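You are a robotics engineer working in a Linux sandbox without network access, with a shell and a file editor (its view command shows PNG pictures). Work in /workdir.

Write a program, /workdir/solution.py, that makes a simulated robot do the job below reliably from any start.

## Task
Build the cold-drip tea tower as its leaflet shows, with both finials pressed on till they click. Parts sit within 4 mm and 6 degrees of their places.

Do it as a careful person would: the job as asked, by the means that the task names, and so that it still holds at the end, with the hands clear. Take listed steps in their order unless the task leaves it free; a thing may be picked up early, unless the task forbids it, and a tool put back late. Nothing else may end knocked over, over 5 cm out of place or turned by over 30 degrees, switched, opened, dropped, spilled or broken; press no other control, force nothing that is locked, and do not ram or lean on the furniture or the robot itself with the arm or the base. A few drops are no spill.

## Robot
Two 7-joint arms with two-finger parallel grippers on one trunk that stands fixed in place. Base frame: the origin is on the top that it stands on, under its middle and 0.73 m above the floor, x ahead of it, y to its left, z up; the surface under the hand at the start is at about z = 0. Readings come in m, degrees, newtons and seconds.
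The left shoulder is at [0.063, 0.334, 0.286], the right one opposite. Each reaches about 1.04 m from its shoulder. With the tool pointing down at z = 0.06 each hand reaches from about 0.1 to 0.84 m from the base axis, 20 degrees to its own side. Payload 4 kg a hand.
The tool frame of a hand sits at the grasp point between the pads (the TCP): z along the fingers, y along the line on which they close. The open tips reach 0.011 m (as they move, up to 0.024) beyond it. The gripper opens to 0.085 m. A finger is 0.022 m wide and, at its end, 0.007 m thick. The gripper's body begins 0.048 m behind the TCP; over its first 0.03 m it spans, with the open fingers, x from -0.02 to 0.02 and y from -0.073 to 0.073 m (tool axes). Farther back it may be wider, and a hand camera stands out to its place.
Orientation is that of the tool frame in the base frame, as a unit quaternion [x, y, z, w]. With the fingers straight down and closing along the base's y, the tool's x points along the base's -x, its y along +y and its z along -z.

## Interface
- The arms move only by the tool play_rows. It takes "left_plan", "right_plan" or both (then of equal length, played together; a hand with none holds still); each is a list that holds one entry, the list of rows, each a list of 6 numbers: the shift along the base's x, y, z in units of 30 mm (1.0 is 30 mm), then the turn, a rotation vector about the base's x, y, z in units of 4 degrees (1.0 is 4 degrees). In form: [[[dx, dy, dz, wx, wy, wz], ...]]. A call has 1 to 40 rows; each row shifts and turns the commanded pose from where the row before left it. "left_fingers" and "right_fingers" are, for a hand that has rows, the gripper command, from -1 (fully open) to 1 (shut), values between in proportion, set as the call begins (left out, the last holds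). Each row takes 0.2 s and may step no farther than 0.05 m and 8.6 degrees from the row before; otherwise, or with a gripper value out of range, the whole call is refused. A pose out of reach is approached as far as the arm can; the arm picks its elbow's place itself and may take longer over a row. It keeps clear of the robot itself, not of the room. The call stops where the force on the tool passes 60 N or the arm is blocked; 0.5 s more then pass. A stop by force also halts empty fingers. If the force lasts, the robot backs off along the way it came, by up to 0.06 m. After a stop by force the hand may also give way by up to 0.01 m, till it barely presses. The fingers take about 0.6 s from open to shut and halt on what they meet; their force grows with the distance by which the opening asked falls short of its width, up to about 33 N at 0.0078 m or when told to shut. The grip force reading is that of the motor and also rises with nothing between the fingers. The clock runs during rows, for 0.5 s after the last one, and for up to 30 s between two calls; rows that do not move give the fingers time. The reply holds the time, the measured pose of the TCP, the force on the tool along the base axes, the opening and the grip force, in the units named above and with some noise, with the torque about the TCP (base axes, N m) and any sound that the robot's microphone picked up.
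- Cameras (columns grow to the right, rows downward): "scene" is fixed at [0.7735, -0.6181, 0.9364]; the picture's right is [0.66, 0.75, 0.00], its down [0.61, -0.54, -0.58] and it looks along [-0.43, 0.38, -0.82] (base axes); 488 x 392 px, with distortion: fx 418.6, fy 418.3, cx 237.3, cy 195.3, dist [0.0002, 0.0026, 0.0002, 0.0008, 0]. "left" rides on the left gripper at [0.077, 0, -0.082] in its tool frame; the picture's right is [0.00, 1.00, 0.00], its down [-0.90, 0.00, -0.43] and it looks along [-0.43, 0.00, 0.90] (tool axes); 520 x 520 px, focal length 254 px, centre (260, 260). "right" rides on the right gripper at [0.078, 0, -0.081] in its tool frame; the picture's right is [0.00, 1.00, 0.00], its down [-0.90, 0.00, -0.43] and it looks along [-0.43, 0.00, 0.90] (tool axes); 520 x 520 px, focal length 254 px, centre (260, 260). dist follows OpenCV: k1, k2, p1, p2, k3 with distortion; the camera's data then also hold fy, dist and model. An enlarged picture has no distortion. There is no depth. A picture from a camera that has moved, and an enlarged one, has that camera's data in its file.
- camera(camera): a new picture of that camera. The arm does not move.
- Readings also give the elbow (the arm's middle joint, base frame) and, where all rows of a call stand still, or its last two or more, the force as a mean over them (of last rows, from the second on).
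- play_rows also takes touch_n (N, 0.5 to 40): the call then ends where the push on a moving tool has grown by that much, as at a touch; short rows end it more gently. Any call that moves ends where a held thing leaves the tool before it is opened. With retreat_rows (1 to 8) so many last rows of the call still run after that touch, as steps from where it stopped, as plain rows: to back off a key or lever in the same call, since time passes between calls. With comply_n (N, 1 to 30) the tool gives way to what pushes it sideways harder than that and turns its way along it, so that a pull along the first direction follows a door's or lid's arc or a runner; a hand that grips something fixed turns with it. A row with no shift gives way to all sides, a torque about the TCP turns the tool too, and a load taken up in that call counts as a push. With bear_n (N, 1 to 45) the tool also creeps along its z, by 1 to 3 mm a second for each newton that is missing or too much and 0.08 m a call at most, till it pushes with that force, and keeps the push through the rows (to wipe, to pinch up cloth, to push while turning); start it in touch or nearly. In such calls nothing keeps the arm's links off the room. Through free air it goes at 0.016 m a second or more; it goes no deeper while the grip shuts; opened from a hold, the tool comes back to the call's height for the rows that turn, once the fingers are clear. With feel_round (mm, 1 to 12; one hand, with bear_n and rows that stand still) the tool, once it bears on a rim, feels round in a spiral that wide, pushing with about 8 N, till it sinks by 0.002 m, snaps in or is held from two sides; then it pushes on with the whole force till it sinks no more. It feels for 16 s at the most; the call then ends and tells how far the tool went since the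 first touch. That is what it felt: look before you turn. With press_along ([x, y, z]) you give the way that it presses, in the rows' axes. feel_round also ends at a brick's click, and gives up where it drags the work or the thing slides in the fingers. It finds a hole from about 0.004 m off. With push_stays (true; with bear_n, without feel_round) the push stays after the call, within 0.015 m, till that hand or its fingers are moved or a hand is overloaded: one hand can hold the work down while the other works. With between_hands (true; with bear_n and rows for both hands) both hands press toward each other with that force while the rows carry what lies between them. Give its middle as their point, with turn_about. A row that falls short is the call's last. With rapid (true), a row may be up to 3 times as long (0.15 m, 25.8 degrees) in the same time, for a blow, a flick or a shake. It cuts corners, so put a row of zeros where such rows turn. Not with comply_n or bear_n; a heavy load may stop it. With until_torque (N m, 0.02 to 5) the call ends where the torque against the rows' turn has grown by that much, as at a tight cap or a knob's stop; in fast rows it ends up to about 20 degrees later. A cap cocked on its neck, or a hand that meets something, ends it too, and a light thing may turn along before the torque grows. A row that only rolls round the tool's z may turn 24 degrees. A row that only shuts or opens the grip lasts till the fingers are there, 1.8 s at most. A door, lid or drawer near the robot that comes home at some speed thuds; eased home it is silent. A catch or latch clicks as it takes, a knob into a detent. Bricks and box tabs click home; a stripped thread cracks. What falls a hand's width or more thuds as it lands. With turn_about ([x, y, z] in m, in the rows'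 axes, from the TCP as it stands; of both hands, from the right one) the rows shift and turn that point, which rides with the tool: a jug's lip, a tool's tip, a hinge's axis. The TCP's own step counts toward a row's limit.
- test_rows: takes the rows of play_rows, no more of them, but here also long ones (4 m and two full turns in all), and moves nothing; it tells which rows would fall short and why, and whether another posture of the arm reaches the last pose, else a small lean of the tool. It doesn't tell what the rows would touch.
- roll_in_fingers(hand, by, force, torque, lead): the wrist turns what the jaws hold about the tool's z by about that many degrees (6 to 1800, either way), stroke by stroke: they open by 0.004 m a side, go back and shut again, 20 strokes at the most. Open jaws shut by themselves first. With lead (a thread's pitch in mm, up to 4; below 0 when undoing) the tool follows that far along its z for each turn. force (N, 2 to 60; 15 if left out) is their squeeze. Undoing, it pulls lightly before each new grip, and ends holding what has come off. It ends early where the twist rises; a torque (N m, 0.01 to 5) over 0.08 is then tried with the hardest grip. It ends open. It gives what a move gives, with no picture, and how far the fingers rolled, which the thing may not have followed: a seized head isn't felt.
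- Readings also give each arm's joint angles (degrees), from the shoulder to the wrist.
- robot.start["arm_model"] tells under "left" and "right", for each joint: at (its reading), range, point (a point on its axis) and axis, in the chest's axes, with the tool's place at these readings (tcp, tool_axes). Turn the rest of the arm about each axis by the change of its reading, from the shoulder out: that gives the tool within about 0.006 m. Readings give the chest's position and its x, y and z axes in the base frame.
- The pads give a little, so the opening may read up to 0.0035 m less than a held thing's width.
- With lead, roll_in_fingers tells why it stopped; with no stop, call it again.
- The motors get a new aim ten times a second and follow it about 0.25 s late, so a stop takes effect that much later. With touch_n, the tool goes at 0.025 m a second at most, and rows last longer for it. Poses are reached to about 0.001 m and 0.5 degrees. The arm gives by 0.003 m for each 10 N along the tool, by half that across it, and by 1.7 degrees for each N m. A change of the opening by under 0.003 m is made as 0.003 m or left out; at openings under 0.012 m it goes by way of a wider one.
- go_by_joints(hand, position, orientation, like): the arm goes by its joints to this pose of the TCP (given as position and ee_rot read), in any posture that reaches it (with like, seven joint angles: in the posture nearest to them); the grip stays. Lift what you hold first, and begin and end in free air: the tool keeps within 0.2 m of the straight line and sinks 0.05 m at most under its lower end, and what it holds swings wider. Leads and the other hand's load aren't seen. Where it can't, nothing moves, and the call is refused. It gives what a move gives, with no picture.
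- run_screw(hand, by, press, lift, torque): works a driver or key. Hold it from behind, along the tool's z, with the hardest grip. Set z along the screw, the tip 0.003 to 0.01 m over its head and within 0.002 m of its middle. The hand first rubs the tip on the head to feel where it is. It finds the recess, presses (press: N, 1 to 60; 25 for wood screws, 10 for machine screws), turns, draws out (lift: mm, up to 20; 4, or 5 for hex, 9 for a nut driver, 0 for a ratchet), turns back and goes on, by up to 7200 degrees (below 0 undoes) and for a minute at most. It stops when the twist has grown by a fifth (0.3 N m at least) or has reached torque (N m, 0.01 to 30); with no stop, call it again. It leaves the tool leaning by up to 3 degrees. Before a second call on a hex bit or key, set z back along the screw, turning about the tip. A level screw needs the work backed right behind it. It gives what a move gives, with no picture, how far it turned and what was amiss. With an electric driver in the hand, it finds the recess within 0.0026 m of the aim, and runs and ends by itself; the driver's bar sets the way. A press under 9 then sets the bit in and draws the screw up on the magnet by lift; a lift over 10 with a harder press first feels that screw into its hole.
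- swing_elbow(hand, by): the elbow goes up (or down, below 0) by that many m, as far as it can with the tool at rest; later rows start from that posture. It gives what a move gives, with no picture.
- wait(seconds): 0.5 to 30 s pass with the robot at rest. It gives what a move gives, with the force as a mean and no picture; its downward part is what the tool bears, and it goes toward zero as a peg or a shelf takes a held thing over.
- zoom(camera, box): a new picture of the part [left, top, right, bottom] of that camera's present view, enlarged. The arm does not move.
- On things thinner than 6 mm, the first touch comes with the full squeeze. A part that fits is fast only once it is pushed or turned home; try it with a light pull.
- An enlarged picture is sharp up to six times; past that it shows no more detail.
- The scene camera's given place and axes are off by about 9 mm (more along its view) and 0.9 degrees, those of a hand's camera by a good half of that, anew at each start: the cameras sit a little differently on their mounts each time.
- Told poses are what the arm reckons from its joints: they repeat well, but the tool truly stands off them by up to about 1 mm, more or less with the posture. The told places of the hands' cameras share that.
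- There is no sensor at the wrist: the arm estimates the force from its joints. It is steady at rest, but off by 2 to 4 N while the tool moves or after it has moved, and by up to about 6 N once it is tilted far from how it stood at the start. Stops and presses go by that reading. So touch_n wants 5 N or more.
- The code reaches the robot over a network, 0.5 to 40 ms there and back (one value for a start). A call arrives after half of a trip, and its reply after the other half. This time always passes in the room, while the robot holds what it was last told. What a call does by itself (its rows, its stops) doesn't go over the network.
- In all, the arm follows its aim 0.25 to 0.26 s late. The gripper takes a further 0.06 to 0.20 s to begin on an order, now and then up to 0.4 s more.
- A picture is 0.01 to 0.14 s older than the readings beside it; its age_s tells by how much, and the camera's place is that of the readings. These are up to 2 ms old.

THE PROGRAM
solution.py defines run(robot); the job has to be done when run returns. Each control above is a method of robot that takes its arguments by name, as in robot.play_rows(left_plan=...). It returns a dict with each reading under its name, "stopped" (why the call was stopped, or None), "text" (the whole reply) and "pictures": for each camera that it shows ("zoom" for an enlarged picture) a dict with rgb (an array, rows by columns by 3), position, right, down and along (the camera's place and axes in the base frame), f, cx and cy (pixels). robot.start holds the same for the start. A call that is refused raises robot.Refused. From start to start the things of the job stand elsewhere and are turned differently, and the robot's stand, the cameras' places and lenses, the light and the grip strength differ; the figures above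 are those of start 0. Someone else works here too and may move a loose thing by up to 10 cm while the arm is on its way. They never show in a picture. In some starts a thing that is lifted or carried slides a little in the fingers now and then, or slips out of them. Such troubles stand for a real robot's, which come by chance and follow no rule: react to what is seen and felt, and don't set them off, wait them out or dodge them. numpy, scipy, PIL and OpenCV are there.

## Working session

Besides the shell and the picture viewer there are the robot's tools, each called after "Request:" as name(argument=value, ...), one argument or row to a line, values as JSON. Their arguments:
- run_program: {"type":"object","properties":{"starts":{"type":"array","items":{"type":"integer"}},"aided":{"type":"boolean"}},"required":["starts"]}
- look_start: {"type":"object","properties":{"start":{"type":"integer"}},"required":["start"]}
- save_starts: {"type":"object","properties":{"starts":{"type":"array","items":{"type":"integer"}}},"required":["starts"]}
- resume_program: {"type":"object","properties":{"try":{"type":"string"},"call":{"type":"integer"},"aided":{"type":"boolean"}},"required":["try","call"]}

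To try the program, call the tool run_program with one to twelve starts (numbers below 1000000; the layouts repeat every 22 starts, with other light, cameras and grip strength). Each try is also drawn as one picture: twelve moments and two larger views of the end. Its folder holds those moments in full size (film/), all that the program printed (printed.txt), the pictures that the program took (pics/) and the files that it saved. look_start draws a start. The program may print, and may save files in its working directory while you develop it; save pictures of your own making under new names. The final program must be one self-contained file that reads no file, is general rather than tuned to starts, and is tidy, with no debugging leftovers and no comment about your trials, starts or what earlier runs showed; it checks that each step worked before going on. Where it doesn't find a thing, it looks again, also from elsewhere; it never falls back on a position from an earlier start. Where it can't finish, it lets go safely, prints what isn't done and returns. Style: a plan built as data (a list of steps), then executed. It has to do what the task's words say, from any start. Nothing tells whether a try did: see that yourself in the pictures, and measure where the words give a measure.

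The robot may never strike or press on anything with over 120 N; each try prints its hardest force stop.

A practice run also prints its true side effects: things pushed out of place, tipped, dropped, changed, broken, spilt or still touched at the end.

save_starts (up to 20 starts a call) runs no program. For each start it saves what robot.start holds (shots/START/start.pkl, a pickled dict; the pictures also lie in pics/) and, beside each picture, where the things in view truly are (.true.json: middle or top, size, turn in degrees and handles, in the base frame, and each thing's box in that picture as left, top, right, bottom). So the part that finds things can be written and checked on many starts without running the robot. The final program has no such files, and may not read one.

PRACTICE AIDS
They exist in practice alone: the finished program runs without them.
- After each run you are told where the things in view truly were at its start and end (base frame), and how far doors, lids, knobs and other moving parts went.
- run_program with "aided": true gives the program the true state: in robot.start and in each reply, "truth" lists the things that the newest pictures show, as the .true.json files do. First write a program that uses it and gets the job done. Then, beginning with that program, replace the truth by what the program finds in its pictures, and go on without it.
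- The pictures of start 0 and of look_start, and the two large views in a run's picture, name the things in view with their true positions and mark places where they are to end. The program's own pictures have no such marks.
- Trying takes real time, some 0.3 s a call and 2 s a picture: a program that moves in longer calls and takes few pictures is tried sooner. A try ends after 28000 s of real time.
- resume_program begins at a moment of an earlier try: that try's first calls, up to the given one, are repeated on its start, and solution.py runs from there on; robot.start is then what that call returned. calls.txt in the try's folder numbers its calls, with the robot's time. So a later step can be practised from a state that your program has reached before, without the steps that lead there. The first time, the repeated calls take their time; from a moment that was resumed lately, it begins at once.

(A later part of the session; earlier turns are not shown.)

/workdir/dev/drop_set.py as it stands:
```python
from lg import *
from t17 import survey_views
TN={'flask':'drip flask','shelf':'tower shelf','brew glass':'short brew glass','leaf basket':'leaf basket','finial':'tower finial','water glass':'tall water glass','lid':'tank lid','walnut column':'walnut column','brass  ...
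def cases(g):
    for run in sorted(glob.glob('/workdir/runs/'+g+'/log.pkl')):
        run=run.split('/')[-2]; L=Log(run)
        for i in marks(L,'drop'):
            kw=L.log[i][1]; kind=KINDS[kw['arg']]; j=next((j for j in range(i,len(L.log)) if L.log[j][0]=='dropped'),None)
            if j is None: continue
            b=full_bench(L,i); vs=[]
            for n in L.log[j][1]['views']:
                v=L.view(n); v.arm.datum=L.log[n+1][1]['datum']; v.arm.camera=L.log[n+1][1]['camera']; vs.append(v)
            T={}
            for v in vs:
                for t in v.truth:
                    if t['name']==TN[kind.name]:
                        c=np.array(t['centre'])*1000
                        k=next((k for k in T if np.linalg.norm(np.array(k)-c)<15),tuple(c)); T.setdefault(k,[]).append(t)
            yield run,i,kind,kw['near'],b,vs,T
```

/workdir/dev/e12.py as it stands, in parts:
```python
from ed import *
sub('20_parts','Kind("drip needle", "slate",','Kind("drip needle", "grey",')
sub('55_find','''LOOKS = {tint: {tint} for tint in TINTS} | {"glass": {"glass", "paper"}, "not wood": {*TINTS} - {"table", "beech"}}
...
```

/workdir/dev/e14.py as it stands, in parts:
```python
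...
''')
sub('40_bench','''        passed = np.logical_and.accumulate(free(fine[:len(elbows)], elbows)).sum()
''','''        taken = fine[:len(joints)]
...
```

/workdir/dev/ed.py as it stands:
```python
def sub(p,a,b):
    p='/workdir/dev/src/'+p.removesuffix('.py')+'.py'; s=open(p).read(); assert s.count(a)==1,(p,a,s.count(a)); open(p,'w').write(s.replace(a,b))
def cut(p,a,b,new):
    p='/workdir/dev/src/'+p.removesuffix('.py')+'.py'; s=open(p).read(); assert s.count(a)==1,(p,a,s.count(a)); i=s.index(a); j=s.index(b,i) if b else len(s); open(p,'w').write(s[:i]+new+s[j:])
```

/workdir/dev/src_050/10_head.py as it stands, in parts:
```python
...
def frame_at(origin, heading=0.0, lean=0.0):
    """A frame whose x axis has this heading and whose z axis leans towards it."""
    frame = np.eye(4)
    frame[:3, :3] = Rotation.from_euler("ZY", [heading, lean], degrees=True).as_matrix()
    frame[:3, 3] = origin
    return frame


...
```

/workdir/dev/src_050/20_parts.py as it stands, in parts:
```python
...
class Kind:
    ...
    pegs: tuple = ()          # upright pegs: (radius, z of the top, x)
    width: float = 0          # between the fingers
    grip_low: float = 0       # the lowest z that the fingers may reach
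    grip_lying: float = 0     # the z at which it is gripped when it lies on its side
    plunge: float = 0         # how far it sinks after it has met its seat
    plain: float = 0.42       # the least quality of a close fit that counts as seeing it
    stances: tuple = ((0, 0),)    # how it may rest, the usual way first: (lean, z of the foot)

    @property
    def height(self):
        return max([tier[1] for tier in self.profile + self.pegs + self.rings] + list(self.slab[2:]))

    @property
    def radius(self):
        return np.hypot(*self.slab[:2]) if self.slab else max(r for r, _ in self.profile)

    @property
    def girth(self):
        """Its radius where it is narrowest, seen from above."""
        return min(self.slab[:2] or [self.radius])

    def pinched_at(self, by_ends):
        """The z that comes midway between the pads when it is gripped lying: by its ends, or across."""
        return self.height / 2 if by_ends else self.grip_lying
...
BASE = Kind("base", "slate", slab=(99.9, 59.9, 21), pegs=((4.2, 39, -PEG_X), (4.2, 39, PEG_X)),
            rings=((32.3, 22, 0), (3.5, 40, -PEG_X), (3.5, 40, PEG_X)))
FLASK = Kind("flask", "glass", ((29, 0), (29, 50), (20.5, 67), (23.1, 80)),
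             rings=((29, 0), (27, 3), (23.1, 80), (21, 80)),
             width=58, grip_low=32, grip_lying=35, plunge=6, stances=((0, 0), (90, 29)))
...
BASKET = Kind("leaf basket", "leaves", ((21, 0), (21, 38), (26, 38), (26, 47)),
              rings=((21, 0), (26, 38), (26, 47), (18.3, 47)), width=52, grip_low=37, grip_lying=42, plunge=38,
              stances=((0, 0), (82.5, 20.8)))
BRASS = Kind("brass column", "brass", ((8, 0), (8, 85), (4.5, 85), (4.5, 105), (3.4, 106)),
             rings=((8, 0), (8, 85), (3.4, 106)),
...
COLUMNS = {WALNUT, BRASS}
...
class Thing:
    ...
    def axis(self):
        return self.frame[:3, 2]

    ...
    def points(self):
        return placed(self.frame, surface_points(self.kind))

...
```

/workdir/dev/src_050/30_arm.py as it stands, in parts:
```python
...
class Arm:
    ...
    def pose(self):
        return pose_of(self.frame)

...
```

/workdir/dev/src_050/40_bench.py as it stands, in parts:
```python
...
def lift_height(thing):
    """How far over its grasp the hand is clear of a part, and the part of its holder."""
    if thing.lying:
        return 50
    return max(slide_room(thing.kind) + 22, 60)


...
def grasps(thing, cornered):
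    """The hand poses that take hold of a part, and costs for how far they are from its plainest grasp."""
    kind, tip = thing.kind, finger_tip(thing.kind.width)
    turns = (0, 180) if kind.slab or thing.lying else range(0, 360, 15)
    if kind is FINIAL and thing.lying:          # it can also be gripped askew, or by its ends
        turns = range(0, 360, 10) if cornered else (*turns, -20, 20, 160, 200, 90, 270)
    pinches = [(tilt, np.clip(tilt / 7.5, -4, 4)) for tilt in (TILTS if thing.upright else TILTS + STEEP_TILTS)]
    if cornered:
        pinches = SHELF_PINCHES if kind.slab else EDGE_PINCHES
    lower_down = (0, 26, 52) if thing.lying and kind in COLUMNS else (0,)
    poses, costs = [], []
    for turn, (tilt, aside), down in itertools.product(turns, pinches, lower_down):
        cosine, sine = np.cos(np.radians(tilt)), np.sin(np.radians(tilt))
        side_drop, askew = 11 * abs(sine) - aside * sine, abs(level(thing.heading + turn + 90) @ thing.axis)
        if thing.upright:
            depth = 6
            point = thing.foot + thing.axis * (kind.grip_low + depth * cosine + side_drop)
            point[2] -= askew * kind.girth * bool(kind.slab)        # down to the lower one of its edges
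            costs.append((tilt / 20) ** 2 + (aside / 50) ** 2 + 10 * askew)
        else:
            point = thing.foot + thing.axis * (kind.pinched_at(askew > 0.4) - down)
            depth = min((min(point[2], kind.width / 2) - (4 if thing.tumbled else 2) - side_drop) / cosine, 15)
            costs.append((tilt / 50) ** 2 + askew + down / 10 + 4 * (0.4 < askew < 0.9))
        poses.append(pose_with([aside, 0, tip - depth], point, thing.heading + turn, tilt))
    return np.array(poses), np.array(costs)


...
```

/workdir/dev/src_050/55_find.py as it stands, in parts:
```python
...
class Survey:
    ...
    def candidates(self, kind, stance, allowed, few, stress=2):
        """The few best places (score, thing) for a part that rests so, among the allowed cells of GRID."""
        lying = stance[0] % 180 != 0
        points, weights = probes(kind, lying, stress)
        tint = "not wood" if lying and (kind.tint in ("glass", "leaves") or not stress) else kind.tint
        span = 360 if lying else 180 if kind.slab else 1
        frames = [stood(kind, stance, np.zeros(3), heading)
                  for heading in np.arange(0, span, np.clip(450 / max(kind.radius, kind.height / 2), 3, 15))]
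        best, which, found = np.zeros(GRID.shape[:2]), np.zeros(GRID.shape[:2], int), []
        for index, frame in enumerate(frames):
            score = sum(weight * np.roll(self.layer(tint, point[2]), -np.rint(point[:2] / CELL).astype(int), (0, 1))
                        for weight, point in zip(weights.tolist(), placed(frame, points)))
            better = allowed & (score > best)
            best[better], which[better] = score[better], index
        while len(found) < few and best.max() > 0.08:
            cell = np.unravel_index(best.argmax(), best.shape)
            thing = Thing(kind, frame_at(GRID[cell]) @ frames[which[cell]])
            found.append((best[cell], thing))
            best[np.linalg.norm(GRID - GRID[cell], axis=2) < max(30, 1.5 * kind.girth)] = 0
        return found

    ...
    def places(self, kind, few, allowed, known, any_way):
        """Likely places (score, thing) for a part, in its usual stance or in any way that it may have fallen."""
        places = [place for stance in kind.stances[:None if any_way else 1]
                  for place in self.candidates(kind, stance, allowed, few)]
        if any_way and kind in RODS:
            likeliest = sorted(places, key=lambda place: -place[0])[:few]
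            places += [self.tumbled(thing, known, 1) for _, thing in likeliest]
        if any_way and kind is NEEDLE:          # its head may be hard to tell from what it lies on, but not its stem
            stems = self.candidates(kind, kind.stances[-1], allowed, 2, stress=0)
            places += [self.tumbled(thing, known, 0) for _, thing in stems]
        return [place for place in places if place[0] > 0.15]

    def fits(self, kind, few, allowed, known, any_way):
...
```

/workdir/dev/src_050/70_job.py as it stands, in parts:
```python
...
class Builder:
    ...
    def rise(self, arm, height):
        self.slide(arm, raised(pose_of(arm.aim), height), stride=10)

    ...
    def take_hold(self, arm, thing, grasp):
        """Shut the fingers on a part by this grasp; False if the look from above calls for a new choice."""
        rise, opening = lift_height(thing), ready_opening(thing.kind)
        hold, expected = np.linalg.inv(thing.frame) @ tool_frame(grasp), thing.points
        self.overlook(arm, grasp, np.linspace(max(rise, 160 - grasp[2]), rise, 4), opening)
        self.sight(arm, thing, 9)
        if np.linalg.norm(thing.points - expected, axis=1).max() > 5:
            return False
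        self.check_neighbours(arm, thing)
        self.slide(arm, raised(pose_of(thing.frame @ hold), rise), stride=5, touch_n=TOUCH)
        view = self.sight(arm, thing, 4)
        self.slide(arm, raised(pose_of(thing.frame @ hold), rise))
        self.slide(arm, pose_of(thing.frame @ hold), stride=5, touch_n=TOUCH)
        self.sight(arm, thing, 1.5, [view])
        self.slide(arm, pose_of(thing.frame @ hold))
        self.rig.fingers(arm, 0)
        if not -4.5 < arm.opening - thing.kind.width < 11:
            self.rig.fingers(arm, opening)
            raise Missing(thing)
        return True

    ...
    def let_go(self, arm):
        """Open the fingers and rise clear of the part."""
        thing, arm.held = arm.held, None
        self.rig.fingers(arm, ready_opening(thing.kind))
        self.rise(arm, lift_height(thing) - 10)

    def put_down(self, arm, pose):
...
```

```bash
cd /workdir/dev; python t75.py 050_start440 'leaf basket' | tail -24 | head -14; python lg.py 050_start440 760 1000 | grep -v " zoom \| camera \| fit review" | cut -c1-130 | awk '!/fit fit/ || $8>0.42' | grep -v "play . [0-9]* {'fingers': -1.0}" | head -60; sed -n '/^def fit_best/,$p' src/50_view.py; cat t38.py
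```

```text
461 !! the walnut column is not where it was ['slide', 'arrive', 'check_hold']
463 search [465, 468, 471, 474]
660 !! the brew glass is not where it was ['slide', 'arrive', 'check_hold']
663 search [665, 668, 671, 674]
695 !! the brew glass is not where it was ['pick', 'take_hold', 'sight']
698 search [700, 703, 706, 709]
796     [0.21, 0.097, 0.083] tilt 1 yaw 168.0
798     [0.083, 0.079, 0.024] tilt 178 yaw -11.0
799     [0.078, 0.082, 0.024] tilt 180 yaw -9.0
800 !! the leaf basket is not where it was ['go', 'arrive', 'check_hold']
802 search [804, 807, 810, 814]
846 !! the leaf basket is not where it was ['shift', 'examine', 'sight']
848 search [850, 853, 856, 859]
883 !! the leaf basket is not where it was ['shift', 'examine', 'sight']
760    fit fit_held brew glass 1 q 0.66 [-0.4  0.3 -0.1] [-0.   0.7  0. ]
761    fit fit_held brew glass 1 q 0.45 [-0.1 -0.1 -0.1] [-0.  0.  0.]
762    fit fit_held brew glass 1 q 0.52 [-3.5  3.4  4.8] [-0.   6.6  0. ]
764    fit fit_held brew glass 1 q 0.45 [-4.8  4.3  1.6] [-0.   8.7  0. ]
767    fit line_up shelf 1 q 0.77 [0.2 0.3 0. ] [ 0.  0. -0.]
768 play l 3 {'touch_n': 14} t589 [ 293.8 -177.4  191.8  -41.2   15.3] o49.9 f [-2. -0. -0.] q3 -3  
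769 ## lower 
770 play l 10 {'touch_n': 8} t592 [ 293.9 -177.8  168.2  -41.3   15. ] o49.7 f [-2. -3.  0.] q3 -3 stopped in row 10 (left hand): 
771 wait r 0 {'seconds': 1} t593 [ 384.9 -525.7  429.3  -31.1    0.2] o74.1 f [-0.  1. -1.] q3 14  
772 ## let_go 
773 play l 1 {'fingers': -0.6} t594 [ 294.  -177.9  168.2  -41.3   15. ] o68.9 f [-2. -3.  0.] q3 -3  
774 play l 6  t596 [ 294.3 -177.7  218.2  -41.3   14.9] o68.9 f [-1. -2. -1.] q3 -4  
777    fit inspect brew glass 1 q 0.75 [ 0.5 -0.5  0. ] [ 0.  0. -0.]
778 ## seat panel 4: seat the leaf basket
779 ## pick 
780 play l 26  t602 [417.2 460.5 430.5  19.8   0.1] o68.9 f [-2. -0. -1.] q3 20  
781 play r 25 {'fingers': -0.65} t608 [208.7  99.  160.2  74.9  15.1] o69.9 f [-0. -1. -0.] q3 -24  
784    fit sight leaf basket 1 q 0.64 [0.4 0.7 0. ] [0. 0. 0.]
785 play r 9 {'touch_n': 8} t610 [210.5  99.1 120.2  74.8  15.1] o69.9 f [-0. -1.  2.] q3 -23  
788    fit sight leaf basket 1 q 0.62 [0.3 0.  0. ] [0. 0. 0.]
789 play r 1  t611 [210.5  99.1 120.2  74.8  15. ] o69.9 f [-0. -1.  2.] q3 -23  
790 play r 13 {'touch_n': 8} t614 [210.6  98.1  59.7  74.8  15.1] o69.9 f [-0. -1.  0.] q3 -21  
793    fit sight leaf basket 1 q 0.67 [-0.4 -0.3  0. ] [0. 0. 0.]
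794 play r 1  t615 [210.8  98.4  60.   74.8  15. ] o69.9 f [-0. -0.  0.] q3 -21  
795 play r 1 {'fingers': 1.0} t616 [210.2  98.2  60.7  75.2  14.8] o52.0 f [0. 0. 3.] q3 -21  
796 play r 7  t618 [210.3  98.3 120.5  75.2  15.1] o52.0 f [-0. -0. -2.] q3 -23  
797 ## line_up 
798 play r 14  t620 [210.8  96.4 206.9  75.2  15.1] o13.5 f [-1. -1.  1.] q3 -24 stopped in row 6 (right hand): the held thing lef
799 wait r 0 {'seconds': 1} t621 [210.8  96.5 206.8  75.2  15.1] o0.0 f [-1. -1.  1.] q3 -24  
800 !! {'text': 'the leaf basket is not where it was', 'where': ['seat', '<genexpr>', 'offer', 'line_up', 'overlook', 'go', 'arriv
801 ## recover the leaf basket is not where it was
802 ## search 
813 go_b r 0  t635 [204.1 100.1 264.9 145.8  15. ] o84.8 f [ 0.  0. -1.] q3 -2  
826    fit fits finial 1 q 0.41 [-2.8  6.9  0. ] [-17.8  -0.    1.4]
827    fit fits finial 1 q 0.37 [1.6 8.4 0. ] [16.7  0.  -1.3]
828    fit fits finial 1 q 0.37 [1.  7.6 0. ] [0. 0. 0.]
829    fit fits finial 1 q 0.36 [0.2 6.3 0. ] [0. 0. 0.]
830 ## seat panel 4: seat the leaf basket
831 ## shift 
844    fit sight leaf basket 1 q 0.38 [-5.8  7.6  0. ] [-2.3 -0.   0.3]
845    fit sight leaf basket 1 q 0.36 [ 5.8 -6.1  0. ] [ 3.3 -0.  -0.4]
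846 !! {'text': 'the leaf basket is not where it was', 'where': ['seat', 'fetch', 'shift', 'examine', 'sight']}
847 ## recover the leaf basket is not where it was
848 ## search 
867 ## seat panel 4: seat the leaf basket
868 ## shift 
881    fit sight leaf basket 1 q 0.33 [3.3 0.1 0. ] [10.5  0.  -1.4]
882    fit sight leaf basket 1 q 0.38 [-7.8  6.2  0. ] [-1.4  0.   0.2]
883 !! {'text': 'the leaf basket is not where it was', 'where': ['seat', 'fetch', 'shift', 'examine', 'sight']}
884 ## recover the leaf basket is not where it was
885 ## search 
887 go_b r 0  t684 [151.2  95.5 253.3  12.9  29.8] o84.8 f [-2. -0.  1.] q3 -1  
905 ## seat panel 4: seat the leaf basket
906 ## shift 
908 go_b r 0  t707 [ 356.7 -447.3  174.5  -64.8    2.1] o84.8 f [-1. -0. -1.] q3 1  
921    fit sight leaf basket 1 q 0.15 [-5.8 -6.6  0. ] [ 3.6 -0.  -0.5]
922    fit sight leaf basket 1 q 0.14 [-9.9 -6.9  0. ] [ 3.4 -0.  -0.5]
923 !! {'text': 'the leaf basket is not where it was', 'where': ['seat', 'fetch', 'shift', 'examine', 'sight']}
924 ## recover the leaf basket is not where it was
925 ## search 
def fit_best(views, thing, tries, blocks):
    """Fit a thing from several starts (frame, freedoms, handicap) and keep the best; how well that fits."""
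    results = []
    for thing.frame, freedoms, handicap in tries:
        quality = fit(views, [thing], freedoms, blocks)
        results.append((quality - handicap, quality, thing.frame))
    _, quality, thing.frame = max(results, key=lambda result: result[0])
    return quality


def end_for_end(frame, length):
    return nudged(frame, np.array([0, 0, length, 0, 180, 0]))


def tumbling(thing, reach):
    """The freedoms of a part that may also be higher or lower and lean any way."""
    kind = thing.kind
    arms = (kind.slab[1], kind.radius, kind.radius) if kind.slab else [max(kind.radius, kind.height / 2)] * 2
    turns = [[0, 0, 0, *axis * 42 * reach / arm] for axis, arm in zip(thing.frame[:3, :3].T, arms)]
    return sliding(reach) + [[0, 0, reach * 0.6, 0, 0, 0]] + turns


def fit_tumbled(views, thing, reach, blocks):
    """Fit a part at any height and with any lean; a rod, with a long reach, also farther along or end for end."""
    if reach >= 8 and thing.kind in RODS:
        ways = [thing.frame, end_for_end(thing.frame, thing.kind.height)]
        fit_best(views, thing, [(way @ frame_at(UP * shift), tumbling(thing, reach), 0.05 * bool(shift))
                                for way in ways if way[2, 2] > -0.3 for shift in (-14, 0, 14)], blocks)
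    quality = fit(views, [thing], tumbling(thing, min(reach, 4)), blocks)
    if thing.lying and not thing.kind.slab:
        thing.frame = aimed(thing.foot - UP * min(thing.points[:, 2].min(), 0), thing.axis)
    return quality


def fit_propped(views, thing, props, blocks):
    """Fit a part that leans or lies on one of these things, starting from several tilts."""
    solids = [carpet(0)] + [block for prop in props for block in prop.blocks()]
    turns, tries = np.array(tumbling(thing, 13))[3:5], []
    for shares in itertools.product((0,) if thing.lying else (-1, 0, 1), (-1, 0, 1)):
        tilted = Thing(thing.kind, moved(thing.frame, thing.middle, shares @ turns))
        lifts = np.arange(-30, 42, 2)[:, None, None] * UP
        free = np.min([block.distance(tilted.points + lifts) for block in solids], axis=(0, 2)) > -2
        tries.append((frame_at(lifts[free.argmax(), 0]) @ tilted.frame, tumbling(tilted, 8), 0))
    fit_best(views, thing, tries, blocks)
    return fit_tumbled(views, thing, 3, blocks)


def fit_resting(views, thing, reach, blocks, others=()):
    """Fit a part that rests in one of its stances, from its frame and from these other ones."""
    kind, frames = thing.kind, [thing.frame, *others]
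    if reach >= 8 and thing.lying:
        frames.append(moved(thing.frame, thing.middle, np.array([0, 0, 0, 0, 0, 180])))
    upright, lying = sliding(reach, reach * 0.7 * bool(kind.slab)), sliding(reach, min(70 * reach / kind.height, 16))
    tries = [(frame, upright if abs(frame[2, 2]) > 0.9 else lying, 0.08 * (frame[2, 2] < -0.9)) for frame in frames]
    return fit_best(views, thing, tries, blocks)


def fit_silhouette(views, thing, reach, freedoms):
    """Move a fallen column till it covers what is not wood in the views; with a long reach, either way round."""
    kind, chance, results = thing.kind, np.random.default_rng(0), []
    heights = np.arange(2, kind.height, 4)
    radii = np.interp(heights, *np.transpose(kind.profile)[::-1])
    marks = [(z, side * out, weight) for z, r in zip(heights, radii) for side in (-1, 1)
             for out, weight in ((r - 2, 1), (r + 2, -1), (r / 3, 0.5), (r + 5, -0.5))]
    ends = [(end + way * z, 0, -np.sign(z)) for end, way in ((0, -1), (kind.height, 1)) for z in (-4, -2, 2, 4)]
    along, across, weights = np.transpose(marks + ends)
    freedoms = np.vstack([freedoms, [*thing.axis * reach, 0, 0, 0]])
    for flips, frame in enumerate([thing.frame, end_for_end(thing.frame, kind.height)][:1 + (reach >= 8)]):
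        way, changes = Thing(kind, frame), np.zeros((400, 6))
        for spread in np.geomspace(1, 0.06, 5):
            changes += chance.normal(0, spread, (400, len(freedoms))) @ freedoms
            scores = 0
            for view in views:
                points = way.foot + np.outer(along, way.axis)
                points += across[:, None] * unit(np.cross(way.axis, points - view.eye))
                points = points + changes[:, None, :3] + np.cross(np.radians(changes[:, None, 3:]), points - way.middle)
                scores += cv2.remap(view.foreign, view.project(points).astype(np.float32), None, 1) @ weights
            changes = changes[np.argsort(-scores)[:20].repeat(20)]
        results.append((scores.max() - flips, moved(frame, way.middle, changes[0])))
    thing.frame = max(results, key=lambda result: result[0])[1]


def fit_loose(views, thing, reach, blocks):
    """Fit a part on the table or a holder; a fallen column, whose glints pass for edges, first by its colour."""
    free = thing.views or thing.kind in RODS and thing.tumbled
    if views and reach > 2 and thing.kind in COLUMNS and abs(thing.axis[2]) < 0.3:
        fit_silhouette(views, thing, reach, tumbling(thing, reach) if free else sliding(reach, reach))
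        fit(views, [thing], [[*thing.axis * reach, 0, 0, 0]], blocks)
        reach = 1.5
    return (fit_tumbled if free else fit_resting)(views, thing, reach, blocks)


def fit_any_way(views, thing, reach, blocks):
    """Fit a small part in all its stances and headings, and again round the best place."""
    for spread in (reach, reach / 2):
        ways = [stood(thing.kind, stance, thing.middle, thing.heading + turn)
                for stance in thing.kind.stances for turn in range(0, 360, 30 if stance[0] % 180 else 360)]
        quality = fit_resting(views, thing, spread, blocks, ways)
    return quality


def fit_held(view, arm):
    """Fit the part in the fingers: it is as it was gripped, unless a slide or a swing explains the view better.

    Returns whether it plainly shows; a finial, which turns easily between the pads, also has to be straight.
    """
    thing, across = arm.held, view.tool[:3, 1]
    thing.frame = view.tool @ arm.grip
    pads = placed(view.tool, UP * (finger_tip(thing.kind.width) - 8))
    still, slide = [*0.5 * across, 0, 0, 0], [0, 0, 5, 0, 0, 0]
    swing = [*np.cross(np.radians(8 * across), thing.middle - pads), *8 * across]
    tries = [(thing.frame, [still], 0)]
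    for drop in range(-8, min(slide_room(thing.kind), 34), 8):
        slid = frame_at(-UP * drop) @ thing.frame
        tries += [(slid, [still, slide], 0.03 + 0.002 * abs(drop)), (slid, [still, slide, swing], 0.2)]
    quality = fit_best([view], thing, tries, [])
    arm.grip = np.linalg.inv(view.tool) @ thing.frame
    return quality > 0.66 and thing.lean < 7 if thing.kind is FINIAL else quality > thing.kind.plain


def shown_share(view, thing, blocks):
    """The share of a thing's outline that the view shows."""
    points = visible_outline(thing, view.eye, blocks + view.fingers + view.load)[0]
    return view.shows(view.project(points), 3).sum() / max(len(visible_outline(thing, view.eye, [])[0]), 1)


def match_readings(arm, views):
    """Work out the lever and the fixed shift by which the camera's told place differs from the tool's."""
    rows = np.vstack([np.hstack([view.reading[:3, :3], np.eye(3)]) for view in views] + [0.1 * np.eye(6)[3:]])
    gaps = np.concatenate([(view.told - view.reading)[:3, 3] for view in views] + [np.zeros(3)])
    arm.camera[:3, 3], shift = np.split(np.linalg.lstsq(rows, gaps, rcond=None)[0], 2)
    arm.datum = frame_at(-shift)


def calibrate(arm, views, thing, blocks):
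    """Work out how the arm's camera truly sits, from views of the open fingers and of one thing.

    Returns how well the worse of the two then meets the edges, from 0 to 1.
    """
    spread, freedoms = np.diag([16, 16, 20, 0.5, 0.5, 0.5]), np.array(sliding(15, 3))

    def lever(view, edges, loose):
        own = -edges.lever(view.eye) @ np.kron(np.eye(2), view.frame[:3, :3]) @ spread
        return np.hstack([own, edges.lever(thing.middle) @ freedoms.T * loose])

    def gathered(reach, pad_reach):
        found = [(view, pad_edges(view, pad_reach), 0) for view in views if pad_reach]
        found += [(view, find_edges(view, thing, blocks, reach), 1) for view in views if reach]
        found = [each for each in found if each[1]]
        return Edges.joined(edges for _, edges, _ in found), np.vstack([lever(*each) for each in found])

    def guess_shift(reach):
        edges, levers = gathered(0, reach)
        shift = best_guess(edges, levers[:, :3] * reach / 22, reach / 10) * reach / 22
        arm.mount = nudged(arm.mount, np.append(shift, [0, 0, 0]) @ spread)

    def draw_in(reaches, pad_reach):
        for reach in reaches:
            change = settle(*gathered(reach, pad_reach), np.zeros(9), np.geomspace(reach / 2, reach / 6, 10))
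            arm.mount = nudged(arm.mount, change[:6] @ spread)
            thing.frame = moved(thing.frame, thing.middle, change[6:] @ freedoms)

    guess_shift(22)
    fit(views, [thing], freedoms, blocks)
    draw_in((14, 9, 6, 4), 0)
    guess_shift(5)
    draw_in((6, 4, 3, 2), 2)
    pads = gathered(0, 2)[0]
    pad_quality = pads.match(np.zeros(len(pads.points)), 0.4).max(1).mean() / PAD_WEIGHT
    return min(fit(views, [thing], sliding(1), blocks), pad_quality)
# offline re-run of every search after a loss: t38.py GLOB [entry ...]
from lg import *
from drop_set import TN
ims=[]; only=[int(a) for a in sys.argv[2:]]
for run in sorted(glob.glob('/workdir/runs/'+sys.argv[1]+'/log.pkl')):
    run=run.split('/')[-2]; L=Log(run)
    for i in marks(L,'search')[1:]:
        if only and i not in only: continue
        j=next((j for j in range(i+1,len(L.log)) if L.log[j][0]=='mark'),len(L.log))
        ns=[kw['n'] for n,kw,r in L.log[i:j] if n=='view'][:4]
        if not ns: continue
        b=full_bench(L,i); vs=[L.view(n) for n in ns]
        B=Builder.__new__(Builder); B.bench=b; B.rig=type('R',(),dict(arms=b.arms)); n=len(b.loose); want=B.wanted(); t0=time.time()
        if only:
            f0=fit_loose
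            def spy(views,thing,*a,**k):
                m=thing.middle; q=f0(views,thing,*a,**k); print('   cand',thing.kind.name,m.round(0),'->',thing.middle.round(0),round(heading_of(thing.axis)),round(thing.lean),'q %.2f'%q); return q
            Survey.find.__globals__['fit_loose']=spy
        B.take_stock(vs,True); new=b.loose[n:]
        if not new: print(run[-8:],i,[k.name for k in want],'NOT FOUND'); continue
        for x in new:
            T=[t for v in vs for t in v.truth if t['name']==TN[x.kind.name]][::-1]
            if not T: print(run,i,x.kind.name,'FALSE',x.middle.round(0)); continue
            t=min(T,key=lambda t:np.linalg.norm(np.array(t['centre'])*1000-x.middle)); c=np.array(t['centre'])*1000
            s=Survey([],[],B.screens(x)); s.views=vs; q=fit(s.sharpest(x.middle),[x.copy()],sliding(0.5),s.screens)
            print(run[-8:],i,'%-13s'%x.kind.name,'tilt',t['tilt'],'| q %.2f'%q,(x.middle-c).round(1),'lean %.0f'%x.lean,'T'*x.tumbled,'%.1fs'%(time.time()-t0))
            if x.lean>10: ims.append(crop(s.sharpest(x.middle)[0] if s.sharpest(x.middle) else vs[0],x,S=260,gain=1.1,pad=1.5))
if ims: sheet(ims[:36],6)
```

```bash
cd /workdir/dev; cat > e15.py <<'E'
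from ed import *
sub('70_job','''        self.rise(arm, lift_height(thing) - 10)
''','''        self.rise(arm, max(lift_height(thing) - 10, thing.points[:, 2].max() + 30 - arm.pose[2]))
''')
sub('70_job','''        if not -4.5 < arm.opening - thing.kind.width < 11:
''','''        if not -4.5 < arm.opening - (2 * thing.kind.profile[0][0] if thing.upturned else thing.kind.width) < 11:
''')
sub('20_parts','''              stances=((0, 0), (82.5, 20.8)))
''','''              stances=((0, 0), (82.5, 20.8), (180, 47)))
''')
sub('20_parts','''    @property
    def lying(self):
''','''    @property
    def upturned(self):
        """Whether a round part stands on its head."""
        return self.axis[2] < -0.9 and not self.kind.slab

    @property
    def lying(self):
''')
sub('40_bench','''    lower_down = (0, 26, 52) if thing.lying and kind in COLUMNS else (0,)
''','''    lower_down = (0, 26, 52) if thing.lying and kind in COLUMNS else (26,) if thing.upturned and kind is BASKET else (0,)
''')
sub('55_find','''        tint = "not wood" if lying and (kind.tint in ("glass", "leaves") or not stress) else kind.tint
''','''        tint = "not wood" if stance[0] and (kind.tint in ("glass", "leaves") or not stress) else kind.tint
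''')
sub('55_find','''        return [place for place in places if place[0] > 0.15]
''','''        if any_way and kind is FLASK:           # it may stand on the base, against which its tint doesn't show
            places += [(0.2, Thing(kind, base.frame @ frame_at([x, y, 22]))) for base in known if base.kind is BASE
                       for x in (-14, 14) for y in (-42, -14, 14, 42)]
        return [place for place in places if place[0] > 0.15]
''')
E
python e15.py; awk 'length>120 {print FILENAME": "FNR}' src/*; export OMP_NUM_THREADS=1 OPENBLAS_NUM_THREADS=1
(timeout 150 python t38.py 050_start440 802 183 > o1.txt 2>&1; timeout 100 python t38.py 050_start450 184 >> o1.txt 2>&1) & (timeout 150 python t38.py 050_start457 183 253 > o2.txt 2>&1;  timeout 100 python t38.py 050_start443 184 >> o2.txt 2>&1); wait; grep -v "cand finial" o1.txt; grep -v "cand finial" o2.txt
```

```text
src/40_bench.py: 131
   cand flask [ 224. -308.   40.] -> [ 225. -319.   40.] 0 0 q 0.29
   cand flask [ 216. -352.   40.] -> [ 213. -338.   40.] 0 0 q 0.25
   cand flask [ 228. -324.   29.] -> [ 223. -328.   29.] 86 90 q 0.31
   cand flask [ 208. -364.   29.] -> [ 194. -380.   29.] 66 90 q 0.29
   cand flask [ 330. -155.   62.] -> [ 340. -153.   62.] 0 0 q 0.21
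   cand flask [ 312. -176.   62.] -> [ 295. -178.   62.] 0 0 q 0.30
   cand flask [ 293. -197.   62.] -> [ 294. -180.   62.] 0 0 q 0.32
   cand flask [ 275. -218.   62.] -> [ 274. -233.   62.] 0 0 q 0.24
   cand flask [ 309. -136.   62.] -> [ 305. -146.   62.] 0 0 q 0.23
   cand flask [ 291. -157.   62.] -> [ 294. -175.   62.] 0 0 q 0.28
   cand flask [ 272. -179.   62.] -> [ 290. -179.   62.] 0 0 q 0.34
   cand flask [ 254. -200.   62.] -> [ 241. -195.   62.] 0 0 q 0.24
start440 183 flask         tilt 90 | q 0.30 [0.9 2.4 0. ] lean 90  6.2s
   cand leaf basket [84. 84. 24.] -> [74. 89. 24.] -53 83 q 0.32
   cand leaf basket [ 312. -568.   24.] -> [ 314. -571.   24.] -46 82 q 0.35
   cand leaf basket [88. 84. 24.] -> [79. 82. 24.] 0 180 q 0.60
   cand leaf basket [48. 88. 24.] -> [37. 75. 24.] 0 180 q 0.29
   cand leaf basket [ 296. -476.   24.] -> [ 279. -480.   24.] 0 180 q 0.19
   cand leaf basket [ 324. -628.   24.] -> [ 319. -613.   24.] 0 180 q 0.34
start440 802 leaf basket   tilt 180 | q 0.60 [ 0.7  0.5 -0.5] lean 180  3.7s
   cand flask [ 399. -179.   62.] -> [ 404. -184.   62.] 0 0 q 0.20
   cand flask [ 382. -157.   62.] -> [ 384. -137.   62.] 0 0 q 0.28
   cand flask [ 365. -134.   62.] -> [ 383. -136.   62.] 0 0 q 0.30
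   cand flask [ 348. -112.   62.] -> [ 332. -111.   62.] 0 0 q 0.18
   cand flask [ 421. -162.   62.] -> [ 407. -173.   62.] 0 0 q 0.18
   cand flask [ 404. -140.   62.] -> [ 388. -136.   62.] 0 0 q 0.29
   cand flask [ 387. -117.   62.] -> [ 385. -135.   62.] 0 0 q 0.30
   cand flask [370. -95.  62.] -> [357. -96.  62.] 0 0 q 0.17
start450 184 ['flask'] NOT FOUND
   cand flask [340.   4.  40.] -> [341.   4.  40.] 0 0 q 0.50
   cand flask [340.   4.  29.] -> [325.   6.  29.] 163 90 q 0.28
   cand flask [ 124. -412.   29.] -> [ 116. -422.   29.] -100 90 q 0.35
   cand flask [348. 137.  62.] -> [352. 149.  62.] 0 0 q 0.23
   cand flask [348. 109.  62.] -> [336.  96.  62.] 0 0 q 0.31
   cand flask [347.  81.  62.] -> [333.  95.  62.] 0 0 q 0.33
   cand flask [347.  53.  62.] -> [356.  40.  62.] 0 0 q 0.23
   cand flask [320. 138.  62.] -> [310. 143.  62.] 0 0 q 0.23
   cand flask [320. 110.  62.] -> [333.  96.  62.] 0 0 q 0.32
   cand flask [319.  82.  62.] -> [333.  95.  62.] 0 0 q 0.33
   cand flask [319.  54.  62.] -> [317.  42.  62.] 0 0 q 0.26
start457 183 flask         tilt 0 | q 0.51 [-0.5  0.1  0. ] lean 0  11.2s
   cand flask [348. 137.  62.] -> [359. 130.  62.] 0 0 q 0.22
   cand flask [348. 109.  62.] -> [336.  97.  62.] 0 0 q 0.30
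   cand flask [347.  81.  62.] -> [351.  80.  62.] 0 0 q 0.56
   cand flask [347.  53.  62.] -> [352.  64.  62.] 0 0 q 0.26
   cand flask [320. 138.  62.] -> [312. 152.  62.] 0 0 q 0.20
   cand flask [320. 110.  62.] -> [333.  96.  62.] 0 0 q 0.33
   cand flask [319.  82.  62.] -> [333.  96.  62.] 0 0 q 0.33
   cand flask [319.  54.  62.] -> [303.  52.  62.] 0 0 q 0.26
start457 253 flask         tilt 0 | q 0.56 [-0.4 -0.2  0.1] lean 0 T 11.6s
   cand flask [344.  16.  40.] -> [358.   9.  40.] 0 0 q 0.25
   cand flask [344. -28.  40.] -> [343. -22.  40.] 0 0 q 0.28
   cand flask [352.   4.  29.] -> [347.  -3.  29.] 93 90 q 0.50
   cand flask [352. -40.  29.] -> [349. -31.  29.] -88 90 q 0.35
   cand flask [ 328. -361.   62.] -> [ 320. -354.   62.] 0 0 q 0.24
   cand flask [ 308. -341.   62.] -> [ 300. -323.   62.] 0 0 q 0.23
   cand flask [ 289. -321.   62.] -> [ 306. -318.   62.] 0 0 q 0.34
   cand flask [ 269. -301.   62.] -> [ 271. -289.   62.] 0 0 q 0.25
   cand flask [ 348. -341.   62.] -> [ 362. -331.   62.] 0 0 q 0.25
   cand flask [ 328. -321.   62.] -> [ 311. -317.   62.] 0 0 q 0.35
   cand flask [ 309. -302.   62.] -> [ 308. -317.   62.] 0 0 q 0.35
   cand flask [ 289. -282.   62.] -> [ 274. -291.   62.] 0 0 q 0.24
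start443 184 flask         tilt 90 | q 0.50 [-1.   0.2  0. ] lean 90  7.3s
```

```bash
cd /workdir/dev; wc -l src/*; diff -r src_050 src; awk 'length>120 {print FILENAME": "FNR}' src/*
```

```text
   149 src/10_head.py
   213 src/20_parts.py
   290 src/30_arm.py
   437 src/40_bench.py
   388 src/50_view.py
   223 src/55_find.py
    69 src/60_rig.py
   564 src/70_job.py
  2333 total
diff -r src_050/20_parts.py src/20_parts.py
54c54
<               stances=((0, 0), (82.5, 20.8)))
---
>               stances=((0, 0), (82.5, 20.8), (180, 47)))
136a137,141
> 
>     @property
>     def upturned(self):
>         """Whether a round part stands on its head."""
>         return self.axis[2] < -0.9 and not self.kind.slab
diff -r src_050/40_bench.py src/40_bench.py
131c131
<     lower_down = (0, 26, 52) if thing.lying and kind in COLUMNS else (0,)
---
>     lower_down = (0, 26, 52) if thing.lying and kind in COLUMNS else (26,) if thing.upturned and kind is BASKET else (0,)
diff -r src_050/55_find.py src/55_find.py
106c106
<         tint = "not wood" if lying and (kind.tint in ("glass", "leaves") or not stress) else kind.tint
---
>         tint = "not wood" if stance[0] and (kind.tint in ("glass", "leaves") or not stress) else kind.tint
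157a158,160
>         if any_way and kind is FLASK:           # it may stand on the base, against which its tint doesn't show
>             places += [(0.2, Thing(kind, base.frame @ frame_at([x, y, 22]))) for base in known if base.kind is BASE
>                        for x in (-14, 14) for y in (-42, -14, 14, 42)]
diff -r src_050/70_job.py src/70_job.py
301c301
<         if not -4.5 < arm.opening - thing.kind.width < 11:
---
>         if not -4.5 < arm.opening - (2 * thing.kind.profile[0][0] if thing.upturned else thing.kind.width) < 11:
324c324
<         self.rise(arm, lift_height(thing) - 10)
---
>         self.rise(arm, max(lift_height(thing) - 10, thing.points[:, 2].max() + 30 - arm.pose[2]))
src/40_bench.py: 131
```

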